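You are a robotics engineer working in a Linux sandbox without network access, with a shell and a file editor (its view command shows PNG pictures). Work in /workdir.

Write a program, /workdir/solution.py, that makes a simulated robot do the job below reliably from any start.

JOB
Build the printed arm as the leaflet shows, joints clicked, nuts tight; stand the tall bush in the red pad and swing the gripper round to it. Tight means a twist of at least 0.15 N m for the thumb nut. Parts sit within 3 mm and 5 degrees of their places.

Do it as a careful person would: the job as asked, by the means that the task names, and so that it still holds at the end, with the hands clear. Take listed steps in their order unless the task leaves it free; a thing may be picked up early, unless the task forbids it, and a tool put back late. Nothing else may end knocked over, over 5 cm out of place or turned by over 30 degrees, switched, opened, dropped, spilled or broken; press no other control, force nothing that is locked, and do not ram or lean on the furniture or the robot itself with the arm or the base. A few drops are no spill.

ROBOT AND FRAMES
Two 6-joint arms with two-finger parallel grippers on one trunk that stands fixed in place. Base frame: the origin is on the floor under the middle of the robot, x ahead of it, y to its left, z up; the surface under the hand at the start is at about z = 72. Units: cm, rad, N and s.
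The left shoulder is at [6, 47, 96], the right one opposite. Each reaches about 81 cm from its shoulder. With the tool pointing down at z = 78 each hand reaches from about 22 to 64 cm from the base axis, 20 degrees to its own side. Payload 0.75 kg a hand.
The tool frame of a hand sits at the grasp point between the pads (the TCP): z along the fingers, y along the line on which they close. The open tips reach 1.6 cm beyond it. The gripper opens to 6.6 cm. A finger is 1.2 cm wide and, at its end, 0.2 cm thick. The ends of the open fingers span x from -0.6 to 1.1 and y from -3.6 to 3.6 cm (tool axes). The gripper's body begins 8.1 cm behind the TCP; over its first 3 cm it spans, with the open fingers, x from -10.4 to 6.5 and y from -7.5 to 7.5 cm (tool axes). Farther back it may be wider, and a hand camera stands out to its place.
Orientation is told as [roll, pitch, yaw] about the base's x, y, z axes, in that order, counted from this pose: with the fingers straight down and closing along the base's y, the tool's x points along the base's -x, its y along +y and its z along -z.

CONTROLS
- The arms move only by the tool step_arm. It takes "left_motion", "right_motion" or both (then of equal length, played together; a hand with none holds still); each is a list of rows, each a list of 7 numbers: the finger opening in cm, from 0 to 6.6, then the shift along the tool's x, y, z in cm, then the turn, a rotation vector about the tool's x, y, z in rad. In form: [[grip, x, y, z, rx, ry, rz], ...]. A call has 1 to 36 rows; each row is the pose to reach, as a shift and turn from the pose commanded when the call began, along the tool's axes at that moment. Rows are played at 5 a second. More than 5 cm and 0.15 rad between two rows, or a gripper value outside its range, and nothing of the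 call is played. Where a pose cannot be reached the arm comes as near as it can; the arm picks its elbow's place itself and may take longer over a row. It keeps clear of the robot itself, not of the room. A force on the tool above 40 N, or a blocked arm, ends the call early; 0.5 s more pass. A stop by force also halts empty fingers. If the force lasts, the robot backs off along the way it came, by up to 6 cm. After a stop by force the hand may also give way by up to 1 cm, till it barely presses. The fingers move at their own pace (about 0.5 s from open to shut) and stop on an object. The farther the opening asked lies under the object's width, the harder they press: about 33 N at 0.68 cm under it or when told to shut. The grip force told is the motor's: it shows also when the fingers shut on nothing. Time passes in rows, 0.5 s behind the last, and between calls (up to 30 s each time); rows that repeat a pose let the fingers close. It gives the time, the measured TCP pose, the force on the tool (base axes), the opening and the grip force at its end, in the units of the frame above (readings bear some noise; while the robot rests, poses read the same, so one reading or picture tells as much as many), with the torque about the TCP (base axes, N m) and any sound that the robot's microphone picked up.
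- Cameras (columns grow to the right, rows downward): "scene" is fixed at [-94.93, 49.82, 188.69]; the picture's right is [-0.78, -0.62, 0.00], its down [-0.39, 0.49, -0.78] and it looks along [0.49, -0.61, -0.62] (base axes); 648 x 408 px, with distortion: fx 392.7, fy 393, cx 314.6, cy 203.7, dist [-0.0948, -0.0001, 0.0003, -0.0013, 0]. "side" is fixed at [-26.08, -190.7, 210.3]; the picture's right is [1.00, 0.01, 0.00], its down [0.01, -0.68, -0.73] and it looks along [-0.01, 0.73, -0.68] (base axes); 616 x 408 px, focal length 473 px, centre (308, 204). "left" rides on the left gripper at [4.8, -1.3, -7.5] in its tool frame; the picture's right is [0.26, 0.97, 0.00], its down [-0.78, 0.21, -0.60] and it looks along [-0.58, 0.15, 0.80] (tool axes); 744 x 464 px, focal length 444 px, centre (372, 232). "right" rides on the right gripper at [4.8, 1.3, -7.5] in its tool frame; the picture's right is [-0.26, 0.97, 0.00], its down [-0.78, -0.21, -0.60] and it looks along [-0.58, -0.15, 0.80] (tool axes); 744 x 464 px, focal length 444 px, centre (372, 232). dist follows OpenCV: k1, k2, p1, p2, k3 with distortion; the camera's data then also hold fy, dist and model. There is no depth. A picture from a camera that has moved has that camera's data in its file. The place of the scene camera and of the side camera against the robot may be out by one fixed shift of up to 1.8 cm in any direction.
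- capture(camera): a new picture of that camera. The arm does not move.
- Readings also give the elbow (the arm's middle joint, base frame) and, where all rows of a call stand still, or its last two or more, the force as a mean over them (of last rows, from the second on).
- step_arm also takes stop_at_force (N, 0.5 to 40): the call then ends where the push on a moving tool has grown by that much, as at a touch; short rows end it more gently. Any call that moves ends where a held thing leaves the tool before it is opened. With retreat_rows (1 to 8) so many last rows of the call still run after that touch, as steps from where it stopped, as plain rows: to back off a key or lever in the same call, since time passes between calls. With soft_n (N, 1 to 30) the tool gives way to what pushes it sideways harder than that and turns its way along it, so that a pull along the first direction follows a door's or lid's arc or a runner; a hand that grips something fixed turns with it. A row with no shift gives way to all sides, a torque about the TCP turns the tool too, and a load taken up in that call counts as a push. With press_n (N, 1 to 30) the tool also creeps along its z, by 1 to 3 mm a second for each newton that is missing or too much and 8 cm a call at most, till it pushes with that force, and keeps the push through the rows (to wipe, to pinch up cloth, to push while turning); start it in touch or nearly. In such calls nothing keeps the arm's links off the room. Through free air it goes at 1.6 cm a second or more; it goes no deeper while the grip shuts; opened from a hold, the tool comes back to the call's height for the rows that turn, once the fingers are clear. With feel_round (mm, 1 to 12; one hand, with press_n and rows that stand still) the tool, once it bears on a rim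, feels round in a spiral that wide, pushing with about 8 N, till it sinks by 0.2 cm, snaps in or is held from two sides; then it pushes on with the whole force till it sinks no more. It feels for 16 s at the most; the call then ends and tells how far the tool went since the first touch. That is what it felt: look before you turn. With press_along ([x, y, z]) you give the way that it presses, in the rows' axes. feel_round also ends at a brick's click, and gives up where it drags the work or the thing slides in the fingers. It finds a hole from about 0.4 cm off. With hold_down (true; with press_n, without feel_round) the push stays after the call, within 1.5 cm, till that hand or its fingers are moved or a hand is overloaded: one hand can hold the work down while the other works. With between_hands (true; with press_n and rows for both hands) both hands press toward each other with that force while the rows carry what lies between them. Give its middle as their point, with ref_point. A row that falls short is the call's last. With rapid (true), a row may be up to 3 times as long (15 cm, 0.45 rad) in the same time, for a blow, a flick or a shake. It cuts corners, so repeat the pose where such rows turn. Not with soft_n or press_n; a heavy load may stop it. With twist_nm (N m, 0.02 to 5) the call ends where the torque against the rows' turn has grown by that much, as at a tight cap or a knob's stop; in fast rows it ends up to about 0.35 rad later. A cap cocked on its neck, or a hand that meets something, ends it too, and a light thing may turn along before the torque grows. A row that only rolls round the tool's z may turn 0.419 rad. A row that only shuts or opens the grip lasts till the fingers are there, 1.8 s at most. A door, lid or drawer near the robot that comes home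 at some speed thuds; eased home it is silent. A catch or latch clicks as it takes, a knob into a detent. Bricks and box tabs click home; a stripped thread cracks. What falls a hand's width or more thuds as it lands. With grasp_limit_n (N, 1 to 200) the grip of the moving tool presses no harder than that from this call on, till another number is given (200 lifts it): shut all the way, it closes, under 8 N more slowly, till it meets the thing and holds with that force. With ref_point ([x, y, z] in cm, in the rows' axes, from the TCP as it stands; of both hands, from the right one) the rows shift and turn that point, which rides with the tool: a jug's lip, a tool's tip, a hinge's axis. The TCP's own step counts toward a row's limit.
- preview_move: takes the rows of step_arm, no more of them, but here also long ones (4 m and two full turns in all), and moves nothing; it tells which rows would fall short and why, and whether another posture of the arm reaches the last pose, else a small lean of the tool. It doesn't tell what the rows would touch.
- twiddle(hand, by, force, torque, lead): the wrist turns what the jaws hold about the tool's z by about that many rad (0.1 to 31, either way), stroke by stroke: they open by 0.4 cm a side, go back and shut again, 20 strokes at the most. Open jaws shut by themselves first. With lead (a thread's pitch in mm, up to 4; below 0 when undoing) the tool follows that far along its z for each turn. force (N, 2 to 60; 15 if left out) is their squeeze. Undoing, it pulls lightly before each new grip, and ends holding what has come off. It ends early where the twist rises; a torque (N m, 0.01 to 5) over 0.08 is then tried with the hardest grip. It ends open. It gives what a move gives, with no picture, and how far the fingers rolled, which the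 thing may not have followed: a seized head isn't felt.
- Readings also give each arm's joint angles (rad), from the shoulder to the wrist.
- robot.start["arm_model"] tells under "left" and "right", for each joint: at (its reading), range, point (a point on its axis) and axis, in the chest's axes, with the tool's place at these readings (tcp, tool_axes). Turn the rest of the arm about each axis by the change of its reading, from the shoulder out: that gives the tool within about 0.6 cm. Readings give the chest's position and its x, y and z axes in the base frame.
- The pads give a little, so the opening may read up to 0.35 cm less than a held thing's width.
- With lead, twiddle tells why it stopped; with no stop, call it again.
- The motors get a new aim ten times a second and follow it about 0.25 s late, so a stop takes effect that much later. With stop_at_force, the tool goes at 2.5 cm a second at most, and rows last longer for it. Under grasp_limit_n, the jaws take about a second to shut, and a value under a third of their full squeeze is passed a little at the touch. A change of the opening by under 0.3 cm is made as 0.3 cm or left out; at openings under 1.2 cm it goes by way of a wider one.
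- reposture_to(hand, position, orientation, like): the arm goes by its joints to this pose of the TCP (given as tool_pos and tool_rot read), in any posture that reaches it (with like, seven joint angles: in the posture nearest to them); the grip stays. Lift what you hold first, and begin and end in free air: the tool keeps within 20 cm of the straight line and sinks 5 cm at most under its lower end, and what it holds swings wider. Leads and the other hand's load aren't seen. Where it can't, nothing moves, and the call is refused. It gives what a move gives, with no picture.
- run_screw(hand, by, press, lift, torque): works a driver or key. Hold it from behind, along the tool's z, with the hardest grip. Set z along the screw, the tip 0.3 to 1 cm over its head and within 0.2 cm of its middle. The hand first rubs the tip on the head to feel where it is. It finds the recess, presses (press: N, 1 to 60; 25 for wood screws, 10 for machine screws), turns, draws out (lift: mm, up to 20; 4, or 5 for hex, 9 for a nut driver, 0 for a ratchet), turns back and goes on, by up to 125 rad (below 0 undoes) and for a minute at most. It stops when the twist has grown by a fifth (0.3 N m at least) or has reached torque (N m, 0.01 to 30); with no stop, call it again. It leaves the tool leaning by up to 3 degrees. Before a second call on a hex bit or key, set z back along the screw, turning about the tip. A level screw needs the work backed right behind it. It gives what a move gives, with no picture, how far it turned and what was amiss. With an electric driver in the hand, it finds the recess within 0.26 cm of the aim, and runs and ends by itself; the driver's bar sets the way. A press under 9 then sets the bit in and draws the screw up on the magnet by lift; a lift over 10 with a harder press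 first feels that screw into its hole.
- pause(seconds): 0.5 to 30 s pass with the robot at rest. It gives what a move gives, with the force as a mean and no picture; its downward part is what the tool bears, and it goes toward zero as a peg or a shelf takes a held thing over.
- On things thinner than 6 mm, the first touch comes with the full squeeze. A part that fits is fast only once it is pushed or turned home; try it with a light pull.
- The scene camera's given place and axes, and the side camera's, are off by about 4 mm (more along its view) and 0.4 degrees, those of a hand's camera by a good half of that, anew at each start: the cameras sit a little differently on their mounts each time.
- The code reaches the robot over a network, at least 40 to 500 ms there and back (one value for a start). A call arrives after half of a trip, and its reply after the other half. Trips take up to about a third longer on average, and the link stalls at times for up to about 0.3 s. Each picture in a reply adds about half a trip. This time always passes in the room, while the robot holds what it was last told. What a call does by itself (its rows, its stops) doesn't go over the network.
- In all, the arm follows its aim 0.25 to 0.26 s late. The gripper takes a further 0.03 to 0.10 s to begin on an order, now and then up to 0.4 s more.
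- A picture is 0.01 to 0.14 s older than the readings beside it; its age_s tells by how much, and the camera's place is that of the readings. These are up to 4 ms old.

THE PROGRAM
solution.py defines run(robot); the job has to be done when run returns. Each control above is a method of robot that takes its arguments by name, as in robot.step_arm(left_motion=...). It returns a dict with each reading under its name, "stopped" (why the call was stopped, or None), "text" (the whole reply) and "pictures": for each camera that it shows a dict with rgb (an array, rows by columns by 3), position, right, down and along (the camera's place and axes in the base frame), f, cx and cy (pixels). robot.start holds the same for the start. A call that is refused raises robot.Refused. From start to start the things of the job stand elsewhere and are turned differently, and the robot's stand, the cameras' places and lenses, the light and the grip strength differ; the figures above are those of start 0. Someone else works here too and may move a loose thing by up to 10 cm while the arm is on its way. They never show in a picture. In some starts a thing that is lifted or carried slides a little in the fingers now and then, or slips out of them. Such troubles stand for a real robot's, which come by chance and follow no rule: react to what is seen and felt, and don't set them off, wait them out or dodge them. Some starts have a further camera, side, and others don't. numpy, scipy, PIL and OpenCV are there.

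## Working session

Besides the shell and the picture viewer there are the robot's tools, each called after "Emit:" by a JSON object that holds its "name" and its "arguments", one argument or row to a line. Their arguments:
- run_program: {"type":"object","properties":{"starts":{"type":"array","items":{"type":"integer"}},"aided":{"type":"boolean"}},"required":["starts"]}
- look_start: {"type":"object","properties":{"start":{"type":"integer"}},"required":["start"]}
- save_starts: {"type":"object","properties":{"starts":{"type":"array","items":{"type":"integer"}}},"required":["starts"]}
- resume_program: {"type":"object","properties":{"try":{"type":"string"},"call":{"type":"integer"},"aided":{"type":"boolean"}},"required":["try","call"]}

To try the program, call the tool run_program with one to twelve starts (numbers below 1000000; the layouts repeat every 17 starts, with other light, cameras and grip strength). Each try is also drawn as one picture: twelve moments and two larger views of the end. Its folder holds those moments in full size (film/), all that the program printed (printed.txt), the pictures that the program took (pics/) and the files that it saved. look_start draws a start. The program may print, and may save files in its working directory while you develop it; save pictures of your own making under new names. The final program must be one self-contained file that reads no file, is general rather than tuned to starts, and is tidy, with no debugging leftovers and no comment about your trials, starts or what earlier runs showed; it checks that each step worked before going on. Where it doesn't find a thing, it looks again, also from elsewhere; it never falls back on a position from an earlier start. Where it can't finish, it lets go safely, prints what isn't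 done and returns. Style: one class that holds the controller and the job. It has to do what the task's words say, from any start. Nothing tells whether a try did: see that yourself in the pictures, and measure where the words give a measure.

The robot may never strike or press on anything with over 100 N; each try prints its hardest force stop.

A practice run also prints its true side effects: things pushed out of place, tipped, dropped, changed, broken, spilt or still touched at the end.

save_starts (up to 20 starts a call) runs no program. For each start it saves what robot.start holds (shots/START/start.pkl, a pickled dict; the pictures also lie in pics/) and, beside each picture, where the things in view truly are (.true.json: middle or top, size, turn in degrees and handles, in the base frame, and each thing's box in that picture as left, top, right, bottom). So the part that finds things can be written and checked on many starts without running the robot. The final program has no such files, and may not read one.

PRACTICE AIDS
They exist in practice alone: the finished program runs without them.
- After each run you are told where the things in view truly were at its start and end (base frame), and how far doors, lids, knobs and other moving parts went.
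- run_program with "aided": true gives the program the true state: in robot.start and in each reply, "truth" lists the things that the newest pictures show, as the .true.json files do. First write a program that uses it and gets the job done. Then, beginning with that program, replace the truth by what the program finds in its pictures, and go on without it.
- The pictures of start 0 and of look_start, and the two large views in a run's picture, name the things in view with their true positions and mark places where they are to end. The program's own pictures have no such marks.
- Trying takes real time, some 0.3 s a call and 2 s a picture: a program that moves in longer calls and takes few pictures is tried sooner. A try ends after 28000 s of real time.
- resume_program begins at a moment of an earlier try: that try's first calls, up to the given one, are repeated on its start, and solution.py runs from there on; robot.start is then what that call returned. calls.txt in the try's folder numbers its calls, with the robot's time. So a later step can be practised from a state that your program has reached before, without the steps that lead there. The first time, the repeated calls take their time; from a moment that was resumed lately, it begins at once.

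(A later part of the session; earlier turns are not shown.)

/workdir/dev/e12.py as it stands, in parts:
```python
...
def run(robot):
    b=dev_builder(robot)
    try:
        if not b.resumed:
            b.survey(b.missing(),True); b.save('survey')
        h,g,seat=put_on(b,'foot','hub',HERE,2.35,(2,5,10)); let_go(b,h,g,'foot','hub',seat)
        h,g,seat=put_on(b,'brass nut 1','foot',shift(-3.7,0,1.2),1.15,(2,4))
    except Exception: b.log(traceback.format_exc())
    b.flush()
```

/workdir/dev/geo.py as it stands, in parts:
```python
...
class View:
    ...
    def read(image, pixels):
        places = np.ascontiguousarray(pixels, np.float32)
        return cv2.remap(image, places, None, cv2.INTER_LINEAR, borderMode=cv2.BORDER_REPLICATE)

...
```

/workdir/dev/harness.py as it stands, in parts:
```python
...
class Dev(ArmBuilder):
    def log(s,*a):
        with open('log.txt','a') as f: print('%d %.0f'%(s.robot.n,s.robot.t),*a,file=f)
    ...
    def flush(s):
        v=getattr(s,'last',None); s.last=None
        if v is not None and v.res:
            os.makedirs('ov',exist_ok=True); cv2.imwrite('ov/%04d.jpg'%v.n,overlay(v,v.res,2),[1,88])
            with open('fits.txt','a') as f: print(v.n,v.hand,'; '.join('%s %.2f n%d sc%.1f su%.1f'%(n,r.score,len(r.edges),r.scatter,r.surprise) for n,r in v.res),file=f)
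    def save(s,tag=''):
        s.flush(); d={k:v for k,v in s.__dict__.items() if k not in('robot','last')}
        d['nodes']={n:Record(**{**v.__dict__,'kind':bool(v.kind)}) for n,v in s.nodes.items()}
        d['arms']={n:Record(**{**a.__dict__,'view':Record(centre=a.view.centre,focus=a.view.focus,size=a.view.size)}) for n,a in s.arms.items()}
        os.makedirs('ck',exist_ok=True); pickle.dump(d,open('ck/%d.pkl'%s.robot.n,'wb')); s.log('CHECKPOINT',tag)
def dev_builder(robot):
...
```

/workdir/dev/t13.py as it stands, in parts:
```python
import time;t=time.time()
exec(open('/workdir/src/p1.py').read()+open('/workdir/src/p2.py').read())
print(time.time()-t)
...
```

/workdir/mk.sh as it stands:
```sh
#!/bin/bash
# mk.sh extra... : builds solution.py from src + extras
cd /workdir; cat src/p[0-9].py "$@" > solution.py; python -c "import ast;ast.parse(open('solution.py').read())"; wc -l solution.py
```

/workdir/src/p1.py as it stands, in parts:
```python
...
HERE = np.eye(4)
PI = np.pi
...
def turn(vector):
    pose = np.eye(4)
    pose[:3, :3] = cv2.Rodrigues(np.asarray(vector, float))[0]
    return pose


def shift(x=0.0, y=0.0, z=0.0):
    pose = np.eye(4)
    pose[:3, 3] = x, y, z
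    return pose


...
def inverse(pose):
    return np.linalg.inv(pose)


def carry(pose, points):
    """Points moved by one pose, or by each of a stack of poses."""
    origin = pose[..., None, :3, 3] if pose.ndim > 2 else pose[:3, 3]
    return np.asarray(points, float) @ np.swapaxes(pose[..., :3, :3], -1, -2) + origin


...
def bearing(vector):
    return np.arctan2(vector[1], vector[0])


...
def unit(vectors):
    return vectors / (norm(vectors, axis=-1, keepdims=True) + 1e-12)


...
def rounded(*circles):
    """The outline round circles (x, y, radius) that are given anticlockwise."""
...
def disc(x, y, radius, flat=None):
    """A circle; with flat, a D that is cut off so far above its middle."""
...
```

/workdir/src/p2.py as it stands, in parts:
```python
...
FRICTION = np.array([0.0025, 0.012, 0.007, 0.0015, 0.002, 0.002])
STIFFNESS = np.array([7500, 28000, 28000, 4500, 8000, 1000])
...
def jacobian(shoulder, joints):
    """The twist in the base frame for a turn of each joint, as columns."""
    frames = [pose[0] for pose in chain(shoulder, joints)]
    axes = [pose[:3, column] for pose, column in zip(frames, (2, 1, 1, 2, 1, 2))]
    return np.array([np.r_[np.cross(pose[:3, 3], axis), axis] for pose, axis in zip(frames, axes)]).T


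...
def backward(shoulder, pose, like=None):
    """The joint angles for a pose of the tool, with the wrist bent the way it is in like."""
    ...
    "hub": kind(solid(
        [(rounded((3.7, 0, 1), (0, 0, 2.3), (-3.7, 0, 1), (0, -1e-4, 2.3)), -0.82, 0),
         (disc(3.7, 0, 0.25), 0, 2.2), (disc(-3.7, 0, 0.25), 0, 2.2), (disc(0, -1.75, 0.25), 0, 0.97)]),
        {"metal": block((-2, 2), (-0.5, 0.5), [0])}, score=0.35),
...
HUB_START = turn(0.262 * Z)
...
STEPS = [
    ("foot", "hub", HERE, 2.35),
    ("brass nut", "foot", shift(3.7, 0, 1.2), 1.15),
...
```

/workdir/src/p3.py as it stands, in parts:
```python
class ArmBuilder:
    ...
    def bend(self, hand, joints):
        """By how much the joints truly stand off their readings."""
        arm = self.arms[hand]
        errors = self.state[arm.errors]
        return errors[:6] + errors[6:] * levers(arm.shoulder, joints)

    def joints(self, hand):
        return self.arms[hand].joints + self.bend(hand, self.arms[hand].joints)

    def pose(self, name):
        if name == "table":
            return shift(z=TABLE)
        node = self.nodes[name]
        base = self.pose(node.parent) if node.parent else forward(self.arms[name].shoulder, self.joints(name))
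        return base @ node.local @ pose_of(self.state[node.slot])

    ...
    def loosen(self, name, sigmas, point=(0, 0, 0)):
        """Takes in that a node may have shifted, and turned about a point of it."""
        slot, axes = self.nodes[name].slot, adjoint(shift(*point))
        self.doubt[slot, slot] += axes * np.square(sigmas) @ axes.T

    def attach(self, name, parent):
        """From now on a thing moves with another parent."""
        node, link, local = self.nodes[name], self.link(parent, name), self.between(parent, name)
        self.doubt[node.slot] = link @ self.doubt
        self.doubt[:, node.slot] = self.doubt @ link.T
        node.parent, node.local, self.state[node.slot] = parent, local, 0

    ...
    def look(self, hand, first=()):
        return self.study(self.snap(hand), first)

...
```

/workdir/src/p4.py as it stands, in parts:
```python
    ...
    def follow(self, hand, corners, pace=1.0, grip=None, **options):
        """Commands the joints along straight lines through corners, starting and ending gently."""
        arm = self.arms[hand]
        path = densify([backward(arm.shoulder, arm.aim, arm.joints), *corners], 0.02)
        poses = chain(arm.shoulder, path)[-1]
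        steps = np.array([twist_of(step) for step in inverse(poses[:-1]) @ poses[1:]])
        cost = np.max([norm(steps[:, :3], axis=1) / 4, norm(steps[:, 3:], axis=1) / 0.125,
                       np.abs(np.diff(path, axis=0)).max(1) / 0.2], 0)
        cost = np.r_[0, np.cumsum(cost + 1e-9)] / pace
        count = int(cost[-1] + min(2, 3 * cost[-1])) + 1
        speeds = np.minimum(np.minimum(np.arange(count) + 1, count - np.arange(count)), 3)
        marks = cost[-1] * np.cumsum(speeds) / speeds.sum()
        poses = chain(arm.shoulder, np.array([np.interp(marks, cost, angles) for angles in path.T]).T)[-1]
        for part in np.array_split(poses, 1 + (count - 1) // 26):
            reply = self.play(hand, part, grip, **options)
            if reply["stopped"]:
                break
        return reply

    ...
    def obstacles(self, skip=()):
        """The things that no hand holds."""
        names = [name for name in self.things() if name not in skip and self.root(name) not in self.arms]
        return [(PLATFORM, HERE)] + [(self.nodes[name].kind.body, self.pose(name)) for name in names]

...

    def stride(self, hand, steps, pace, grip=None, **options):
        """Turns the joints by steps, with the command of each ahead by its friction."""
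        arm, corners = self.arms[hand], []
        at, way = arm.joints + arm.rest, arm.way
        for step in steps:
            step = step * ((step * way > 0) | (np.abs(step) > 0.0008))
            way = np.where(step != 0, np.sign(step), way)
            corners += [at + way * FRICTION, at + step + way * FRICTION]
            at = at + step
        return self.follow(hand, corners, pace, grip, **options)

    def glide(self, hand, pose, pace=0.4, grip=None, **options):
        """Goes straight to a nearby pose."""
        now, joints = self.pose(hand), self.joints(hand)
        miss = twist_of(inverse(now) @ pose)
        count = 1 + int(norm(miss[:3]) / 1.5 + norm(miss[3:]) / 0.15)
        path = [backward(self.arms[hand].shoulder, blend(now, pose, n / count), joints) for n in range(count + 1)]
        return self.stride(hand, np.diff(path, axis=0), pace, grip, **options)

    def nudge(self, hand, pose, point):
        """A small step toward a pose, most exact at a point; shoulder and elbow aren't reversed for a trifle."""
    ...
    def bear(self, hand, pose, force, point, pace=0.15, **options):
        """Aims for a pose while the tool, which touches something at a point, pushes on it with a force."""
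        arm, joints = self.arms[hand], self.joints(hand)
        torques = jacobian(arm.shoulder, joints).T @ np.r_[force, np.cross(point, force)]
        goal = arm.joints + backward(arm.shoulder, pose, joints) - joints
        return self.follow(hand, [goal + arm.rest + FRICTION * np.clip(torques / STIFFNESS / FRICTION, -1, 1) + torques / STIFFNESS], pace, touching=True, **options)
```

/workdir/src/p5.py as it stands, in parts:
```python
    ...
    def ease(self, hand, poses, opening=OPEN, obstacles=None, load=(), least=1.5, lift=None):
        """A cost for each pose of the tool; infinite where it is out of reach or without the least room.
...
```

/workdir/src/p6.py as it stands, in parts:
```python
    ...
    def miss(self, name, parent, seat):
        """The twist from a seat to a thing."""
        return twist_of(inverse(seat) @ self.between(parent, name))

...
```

```bash
cd /workdir; cat runs/019_start0/log.txt | sed 's/  */ /g'
```

```text
160 0 [ inf inf inf inf inf inf inf 1.65 1.21 1.07 0.99 0.95 0.92 0.96 1.02 1.04 1.1 1.43 1.55 1.98 inf inf inf inf inf]
160 0 -0.8726646259971648 1.2217304763960306
161 307 turned [0.14 0.35 0.33] [-21.2, 15.3, 1.7] [0.12, -0.25, 0.14]
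163 308 [0.8 0.8 5.41] ('thumb nut', [51.5, 4.1, 86.7], 89.0) ('arm foot', [52.5, 0.6, 85.4], -74.0)
165 316 back [-2.68 -1.52 0.11] [-1.44 -1.81 1. ]
168 328 turned [1.07 0.99 1.29] [-18.3, 12.5, 3.2] [0.05, -0.09, 0.15]
170 330 [0.87 0.96 5.29] ('thumb nut', [51.6, 4.1, 86.6], -28.0) ('arm foot', [52.5, 0.6, 85.4], -76.0)
172 338 back [-0.51 -2.16 0.46] [-0.11 -2.51 0.37]
175 350 turned [2.02 1.46 0.38] [-21.2, 14.8, 2.8] [-0.07, -0.31, 0.16]
177 351 [0.93 1.14 5.06] ('thumb nut', [51.7, 4.1, 86.6], -148.0) ('arm foot', [52.6, 0.5, 85.4], -77.0)
179 358 back [-0.95 -0.6 0.32] [-0.35 -1.23 0.6 ]
182 371 turned [3.26 2.28 0.55] [-20.1, 13.6, 1.4] [0.11, -0.2, 0.14]
184 372 [0.96 1.23 4.82] ('thumb nut', [51.8, 4.1, 86.6], 93.0) ('arm foot', [52.6, 0.5, 85.4], -79.0)
186 380 back [-2.04 -2.38 0.25] [-0.13 -1.84 0.25]
189 390 turned [4.74 4.2 0.38] [-19.6, 14.1, 0.5] [0.09, -0.2, 0.12]
191 391 [1. 1.24 4.71] ('thumb nut', [51.9, 4.2, 86.6], -27.0) ('arm foot', [52.6, 0.5, 85.4], -81.0)
193 399 back [-4.59 -4.04 0.2 ] [-2.76 -4.93 -0.07]
196 410 turned [ 9.72 7.9 -0.1 ] [-19.3, 14.4, 1.2] [-0.12, -0.25, 0.16]
198 412 [1.02 1.32 4.7 ] ('thumb nut', [52.4, 4.2, 86.5], -146.0) ('arm foot', [52.6, 0.5, 85.4], -88.0)
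200 419 back [-3.37 -2.16 -1.25] [-1.06 -3.07 -0.61]
203 429 turned [-0.54 3. 0.08] [-25.2, 15.7, 0.4] [0.02, -0.23, 0.13]
205 431 [1.03 1.33 4.73] ('thumb nut', [54.6, 3.5, 86.5], -103.0) ('arm foot', [52.5, 0.5, 85.4], -125.0)
207 438 back [4.8 2.83 2.14] [4.37 3.07 1.71]
210 450 turned [-3.08 -4.31 -2.99] [-11.9, 9.2, 0.0] [0.03, -0.13, 0.04]
212 452 [1.03 1.33 4.73] ('thumb nut', [54.8, 3.4, 86.5], -120.0) ('arm foot', [52.5, 0.5, 85.4], -128.0)
214 459 back [0.85 1.58 1.26] [1.2 1.97 0.35]
217 469 turned [-0.62 -2.27 -2.36] [-20.2, 13.4, -0.2] [-0.01, -0.25, 0.1]
219 471 [1.03 1.34 4.74] ('thumb nut', [54.9, 3.3, 86.5], -126.0) ('arm foot', [52.5, 0.5, 85.4], -130.0)
221 478 back [0.05 0.42 1.39] [ 0.17 -0.22 1.44]
224 489 turned [-1.41 0.8 -2.72] [-20.7, 14.4, -1.0] [-0.03, -0.27, 0.1]
226 491 [1.03 1.34 4.74] ('thumb nut', [54.9, 3.3, 86.5], -126.0) ('arm foot', [52.5, 0.5, 85.4], -130.0)
228 498 back [-0.62 -0.86 0.36] [-0.61 -0.6 0.82]
231 509 turned [ 1.38 1.69 -2.49] [0.3, 0.2, 1.8] [0.21, 0.07, -0.09]
233 510 [1.03 1.34 4.74] ('thumb nut', [54.9, 3.3, 86.5], -126.0) ('arm foot', [52.5, 0.5, 85.4], -130.0)
235 518 back [-0.63 -1.53 0.16] [ 0.21 -2.56 -0.72]
238 530 turned [ 1. 3.69 -0.6 ] [-20.3, 12.4, 0.2] [-0.04, -0.2, 0.16]
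240 532 [1.03 1.34 4.74] ('thumb nut', [54.9, 3.3, 86.5], -126.0) ('arm foot', [52.5, 0.5, 85.4], -130.0)
242 539 back [ 0.14 -0.26 0.96] [ 0.98 -0.42 1.56]
245 551 turned [-1.1 0.71 -3.4 ] [-21.3, 13.4, -1.0] [0.0, -0.27, 0.13]
247 552 [1.03 1.34 4.74] ('thumb nut', [54.9, 3.3, 86.5], -126.0) ('arm foot', [52.5, 0.5, 85.4], -130.0)
249 560 back [-0.16 -1.08 0.45] [-0.59 -0.75 0.53]
252 571 turned [ 0.58 1.5 -0.51] [-20.8, 13.6, -0.1] [-0.04, -0.25, 0.1]
254 573 [1.03 1.34 4.74] ('thumb nut', [54.9, 3.3, 86.5], -126.0) ('arm foot', [52.5, 0.5, 85.4], -130.0)
256 580 back [ 0.76 2.43 -0.69] [ 2.11 0.95 -0.86]
257 581 CHECKPOINT strokes
```

```bash
cd /workdir; python - <<'E'
p=open('src/p2.py').read()
p=p.replace('''        [(rounded((3.7, 0, 1), (0, 0, 2.3), (-3.7, 0, 1), (0, -1e-4, 2.3)), -0.82, 0),
         (disc(3.7, 0, 0.25), 0, 2.2), (disc(-3.7, 0, 0.25), 0, 2.2), (disc(0, -1.75, 0.25), 0, 0.97)]),''','''        [(rounded((3.7, 0, 1), (0, 0, 2.3), (-3.7, 0, 1), (0, -1e-4, 2.3)), -0.82, 0.1),
         (disc(3.7, 0, 0.25), 0.1, 2.2), (disc(-3.7, 0, 0.25), 0.1, 2.2), (disc(0, -1.75, 0.25), 0.1, 0.97)]),''')
p=p.replace('("foot", "hub", HERE, 2.35)','("foot", "hub", shift(0, 0, 0.2), 2.15)')
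p+='PITCH, TWIST = 0.08, 0.3\n'
open('src/p2.py','w').write(p)
p=open('src/p4.py').read()
p=p.replace('''        for part in np.array_split(poses, 1 + (count - 1) // 26):''','''        if grip is not None and grip != arm.grip:
            poses = np.r_[[arm.aim], poses]
        for part in np.array_split(poses, 1 + (len(poses) - 1) // 35):''')
a=p.index("    def stride("); b=p.index("    def glide(")
p=p[:a]+'''    def stride(self, hand, steps, pace, grip=None, push=None, **options):
        """Turns the joints by steps, with the command of each ahead by its friction.

        push is a force and its point, for a tool that bears on something on its way.
        """
        arm, corners = self.arms[hand], []
        at, way = arm.joints + arm.rest, arm.way
        for step in steps:
            step = step * ((step * way > 0) | (np.abs(step) > 0.0008))
            way = np.where(step != 0, np.sign(step), way)
            lead = way * FRICTION + (self.strain(hand, at + self.bend(hand, at), *push) if push else 0)
            corners += [at + lead, at + step + lead]
            at = at + step
        return self.follow(hand, corners + [at] * bool(push), pace, grip, touching=bool(push), **options)

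    def strain(self, hand, joints, force, point):
        """The lead of each joint's command that makes the tool push with a force at a point."""
        return jacobian(self.arms[hand].shoulder, joints).T @ np.r_[force, np.cross(point, force)] / STIFFNESS

'''+p[b:]
a=p.index("        torques = jacobian(arm.shoulder, joints).T")
p=p[:a]+'''        goal, lead = arm.joints + backward(arm.shoulder, pose, joints) - joints, self.strain(hand, joints, force, point)
        return self.follow(hand, [goal + arm.rest + lead + np.clip(lead, -FRICTION, FRICTION)], pace, touching=True, **options)
'''
open('src/p4.py','w').write(p)
E
cat > dev/e14.py <<'E'
def tru(b,near):
    t=min(b.robot.truth,key=lambda t:norm(np.subtract(t['centre'],near))) if b.robot.truth else None
    return t and (t['centre'],t.get('yaw'))
def nutrun(b,h,name,parent,seat,bias,n=30):
        arm=b.arms[h]
        A=shift(*b.pose(name)[:3,3]); G=inverse(A)@b.pose(h); b.attach(name,parent)
        ang=np.radians(np.arange(-120,121,10)); c=b.ease(h,[shift(*(b.pose(parent)@seat)[:3,3])@turn(a*Z)@G for a in ang],3.1,b.obstacles([name]),least=0.2,lift=Z)
        ok=np.flatnonzero(c<2.2); lo,hi=ang[ok[0]],ang[ok[-1]]; b.log(lo,hi)
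        def sweep(a1,pace,**o):
            j=b.joints(h); a0=bearing((b.pose(h)@inverse(G))[:3,0]); path=[j]+[backward(arm.shoulder,A@turn(a*Z)@G,j) for a in np.linspace(a0,a1,12)[1:]]
            return b.stride(h,np.diff(path,axis=0),pace,**o),a0
        def off(): return (carry(b.pose(h)@inverse(G),[0,0,0])-A[:3,3])*10
        tight=0
        for k in range(n):
            F=bias*unit(np.cross(Z,A[:3,3]-b.pose('hub')[:3,3]))-2*Z
            r,a0=sweep(lo,1.0,grip=0,push=(F,A[:3,3]),twist_nm=0.3); a1=bearing((b.pose(h)@inverse(G))[:3,0]); o1=off()
            b.nodes[name].local=b.nodes[name].local@shift(z=PITCH*(a1-a0)/2/PI); b.loosen(name,[0,0,0.02,0,0,0]); b.loosen('hub',[0,0,0,0,0,0.02])
            A=shift(*b.pose(name)[:3,3]); sweep(hi,1.0,grip=3.1); o2=off()
            if k%3==0 or r['stopped']: b.look(h,[parent,name]); A=shift(*b.pose(name)[:3,3]); b.log('   look',b.miss(name,parent,seat)[:3]*10,tru(b,A[:3,3]),tru(b,b.pose('foot')[:3,3]),'hub %.1f'%np.degrees(b.miss('hub','stand',HUB_START)[5]))
            b.nudge(h,A@turn(hi*Z)@G,A[:3,3]); b.log('turned %.0f'%np.degrees(a1-a0),o1,r[h+'_force'],r[h+'_moment'],'back',o2,off())
            tight+=bool(r['stopped'])
            if tight==3: break
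        b.save('strokes')
def run(robot):
    b=dev_builder(robot)
    try: nutrun(b,'left','brass nut 1','foot',shift(-3.7,0,1.2),6)
    except Exception: b.log(traceback.format_exc())
    b.flush()
E
./mk.sh dev/harness.py dev/e12lib.py dev/e14.py
```

```text
1530 solution.py
```

Emit:
{"name": "resume_program", "arguments": {
  "try": "018_start0",
  "call": 160,
  "aided": true
}}

```text
start 0: the program ran to its end; ended at 732 s after 100 calls; force stops 0; side effects: arm foot is still touched; picture: runs/020_start0/film.png
truly, at the start (base frame, cm): arm foot middle [55.3, 15.9, 73.2], turned -66.0 degrees; gear motor middle [43.8, 7.7, 73.9], turned -120.0 degrees; motor clamp middle [31.3, -3.5, 72.5], turned -93.0 degrees; tall bush middle [29.1, -19.5, 73.8], turned -100.0 degrees; arm column middle [63.6, 7.4, 76.6], turned -106.0 degrees; shoulder bracket middle [67.9, 16.5, 75.6], turned -92.0 degrees; upper arm middle [55.1, -27.5, 73.6], turned -90.0 degrees; forearm middle [48.8, -25.5, 73.2], turned -12.0 degrees; elbow cap middle [32.5, -13.1, 72.7], turned -96.0 degrees; gripper body middle [38.9, -21.4, 73.2], turned -101.0 degrees; gripper finger middle [37.1, -28.5, 72.6], turned -93.0 degrees; gripper finger middle [37.1, -32.9, 72.6], turned -78.0 degrees; thumb nut middle [40.7, 29.3, 72.7], turned 143.0 degrees; thumb nut middle [35.4, 8.6, 72.7], turned -177.0 degrees; thumb nut middle [41.4, 22.0, 72.7], turned -163.0 degrees; thumb nut middle [35.8, 20.8, 72.7], turned -177.0 degrees
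truly, at the end (base frame, cm): arm foot middle [52.6, 0.5, 85.4], turned -145.0 degrees; gear motor middle [43.8, 7.7, 73.9], turned -120.0 degrees; motor clamp middle [31.3, -3.5, 72.5], turned -93.0 degrees; tall bush middle [29.1, -19.5, 73.8], turned -100.0 degrees; arm column middle [63.6, 7.4, 76.6], turned -106.0 degrees; shoulder bracket middle [67.9, 16.5, 75.6], turned -92.0 degrees; upper arm middle [55.1, -27.5, 73.6], turned -90.0 degrees; forearm middle [48.8, -25.5, 73.2], turned -12.0 degrees; elbow cap middle [32.5, -13.1, 72.7], turned -96.0 degrees; gripper body middle [38.9, -21.4, 73.2], turned -101.0 degrees; gripper finger middle [37.1, -28.5, 72.6], turned -93.0 degrees; gripper finger middle [37.1, -32.9, 72.6], turned -78.0 degrees; thumb nut middle [40.7, 29.3, 72.7], turned 143.0 degrees; thumb nut middle [55.5, 2.6, 86.1], turned 122.0 degrees; thumb nut middle [41.4, 22.0, 72.7], turned -163.0 degrees; thumb nut middle [35.8, 20.8, 72.7], turned -177.0 degrees
```

```bash
cd /workdir; cat runs/020_start0/log.txt | sed 's/  */ /g'
```

```text
160 0 -0.8726646259971648 1.2217304763960306
163 312 look [0.83 1.22 5.27] ([51.5, 4.1, 86.7], 89.0) ([52.5, 0.6, 85.4], -74.0) hub 0.1
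164 314 turned -50 [-0.21 0.43 0.29] [0.2, 0.3, -0.8] [0.18, 0.02, 0.02] back [-0.59 -0.7 3.18] [ 1.1 -1.41 2.57]
167 329 turned -120 [ 0.11 -0.9 2.29] [-19.5, 12.4, -1.6] [-0.31, -0.07, 0.08] back [-0.93 1.01 -3.14] [-0.04 1. -2.17]
170 344 turned -119 [ 0.3 0.14 -1.59] [-18.7, 10.9, -4.5] [-0.27, -0.06, 0.15] back [ 0.87 -0.56 1.74] [ 0.46 -0.02 2.21]
173 357 look [0.62 1.21 4.22] ([51.5, 4.1, 86.6], 92.0) ([52.5, 0.5, 85.4], -74.0) hub -0.0
174 359 turned -120 [ 0.09 -0.86 2.69] [-19.5, 13.1, -4.0] [-0.24, -0.09, 0.15] back [ 0.42 0.35 -1.1 ] [ 0.53 -0.02 -1.24]
177 374 turned -120 [-0.09 -1.13 -0.91] [-8.2, 4.7, -5.0] [-0.19, 0.08, 0.06] back [0.1 1.04 0.41] [1.35 0.42 0.42]
180 388 turned -119 [-0.19 -1.66 0.92] [18.0, -12.4, 5.2] [0.25, 0.2, -0.13] back [-1.01 0.57 0.14] [-0.38 0.03 0.13]
183 401 look [0.63 1.12 3.05] ([51.5, 4.1, 86.5], 92.0) ([52.5, 0.6, 85.4], -75.0) hub -0.5
184 403 turned -120 [0.28 0.06 0.51] [11.7, -6.6, 3.9] [0.3, 0.32, -0.1] back [ 0.04 -0.78 0.87] [ 0.7 -0.19 0.28]
187 418 turned -120 [-0.45 -1.41 0.62] [-12.2, 7.3, -2.3] [-0.23, 0.08, -0.04] back [ 0.65 1.72 -1.1 ] [ 1.08 1.5 -0.7 ]
190 434 turned -120 [-0.56 -1.97 -0.36] [-18.7, 11.4, -5.0] [-0.36, -0.07, 0.14] back [-2.71 -3.09 0.81] [-2.44 -3.1 1.02]
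193 446 look [0.64 1.13 2.25] ([51.6, 4.1, 86.4], 94.0) ([52.5, 0.5, 85.4], -76.0) hub -1.5
194 449 turned -119 [1.22 1.47 1.17] [-21.7, 14.6, -1.7] [-0.08, -0.1, 0.16] back [ 3.52 4.77 -1.61] [ 4.41 4.2 -0.72]
197 465 turned -121 [-1.4 -3.93 -0.09] [-17.2, 9.4, -7.1] [-0.12, -0.13, 0.16] back [-5.66 -5.02 1.84] [-3. -4.67 1.06]
200 479 turned -119 [0.79 1. 0.71] [-18.7, 10.9, -1.3] [-0.15, -0.07, 0.09] back [ 3.76 4.79 -2.06] [ 4.56 5.41 -0.27]
203 493 look [0.58 1.1 0.95] ([51.5, 4.1, 86.3], 92.0) ([52.5, 0.5, 85.4], -75.0) hub -0.4
204 496 turned -121 [-1.69 -3.96 0.06] [10.0, -7.1, -0.6] [0.08, 0.39, -0.11] back [-4.56 -4.82 0.78] [-3.37 -4.58 1.73]
207 510 turned -118 [1.47 3.41 1.86] [-19.1, 11.0, -2.3] [-0.22, -0.03, 0.07] back [ 4.16 4.97 -1.54] [ 4.08 5.3 -1.14]
210 524 turned -121 [-0.92 -4.07 -0.83] [15.6, -11.3, 0.4] [0.2, 0.2, -0.02] back [-4.07 -5.54 1.38] [-3.96 -5.78 1.39]
213 537 look [0.59 1.1 0.16] ([51.7, 4.1, 86.2], 98.0) ([52.5, 0.4, 85.4], -77.0) hub -2.6
214 540 turned -118 [ 1.84 2.6 -0.18] [-5.0, 0.6, -2.3] [0.0, 0.24, -0.06] back [ 3.59 6.19 -1.18] [ 3.44 4.56 -0.98]
217 555 turned -121 [-2.25 -4.22 0.06] [6.7, -6.5, -1.8] [0.08, 0.36, -0.1] back [-5.55 -6.09 1.53] [-5.08 -6.28 1.6 ]
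220 571 turned -117 [0.32 1.83 1.1 ] [-23.3, 14.4, -2.2] [-0.21, -0.18, 0.12] back [20.05 29.91 -5.01] [22. 29.17 -4.86]
223 584 look [ 0.6 1.11 -0.65] ([54.7, 3.4, 86.1], 139.0) ([52.5, 0.4, 85.4], -128.0) hub -2.6
224 588 turned -125 [-13.54 -23.34 12.42] [-9.7, 7.6, -0.9] [-0.04, 0.1, -0.02] back [-18.97 -27.03 10.38] [-15.73 -22.43 8.53]
227 601 turned -114 [13.46 18.95 -4.06] [-13.3, 8.7, 0.1] [0.1, 0.0, -0.03] back [ 8.21 15.66 -4.28] [ 9.82 14.99 -4.68]
230 614 turned -121 [-2.39 -8.08 5. ] [-14.1, 9.2, -1.0] [-0.14, -0.01, 0.02] back [ -5.37 -11.52 3.28] [-3.38 -6.42 0.46]
233 625 look [ 0.61 1.11 -1.43] ([55.2, 3.1, 86.1], 130.0) ([52.5, 0.6, 85.4], -136.0) hub -2.6
234 628 turned -119 [4.28 6.71 0.16] [14.2, -9.4, 1.8] [0.04, 0.28, -0.09] back [3.91 6.98 0.1 ] [5.4 3.75 0.05]
237 642 turned -121 [-5.57 -3.52 3.54] [-18.0, 11.6, -2.0] [-0.22, -0.14, 0.13] back [-5.86 -4.29 0.18] [ 0.92 -2.25 -1.15]
240 654 turned -119 [-1.98 2.93 0.55] [-14.0, 9.6, -1.6] [-0.05, 0.1, -0.03] back [0.09 3.63 1.25] [ 3.57 0.68 -0.26]
243 665 look [ 0.62 1.12 -2.24] ([55.2, 3.1, 86.1], 130.0) ([52.5, 0.6, 85.4], -136.0) hub -2.6
244 668 turned -121 [-4.34 0.05 1.23] [-9.8, 6.8, -1.6] [0.02, 0.26, -0.13] back [-3.7 -0.92 0.45] [-0.8 -0.42 -0.08]
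247 681 turned -119 [0.17 0.6 1.72] [-16.9, 11.1, -1.2] [-0.16, -0.07, 0.08] back [ 0.25 0.31 -0.68] [ 0.76 0.81 -0.51]
250 693 turned -120 [ 0.21 -0.21 2.53] [-16.8, 11.0, -0.2] [-0.06, 0.05, -0.02] back [ 0.62 -0.37 1.08] [ 0.83 -0.57 0.88]
253 704 look [ 0.63 1.12 -3.03] ([55.2, 3.1, 86.1], 130.0) ([52.6, 0.5, 85.4], -136.0) hub -2.6
254 706 turned -119 [-0.13 0.34 3.12] [-18.9, 12.2, -0.7] [-0.23, -0.12, 0.13] back [-1.48 -0.26 0.41] [0.13 0.12 0.07]
257 719 turned -119 [ 0.49 1.49 -2.98] [-4.6, 2.8, -0.7] [-0.04, 0.15, -0.06] back [-0.18 -1.21 0.4 ] [ 0.98 -0.32 0.41]
260 732 turned -120 [0.02 1.75 0.33] [-16.8, 11.0, -1.7] [-0.17, -0.14, 0.12] back [-6.69 -0.95 -1.36] [-6.61 -2. -1.69]
260 732 CHECKPOINT strokes
```

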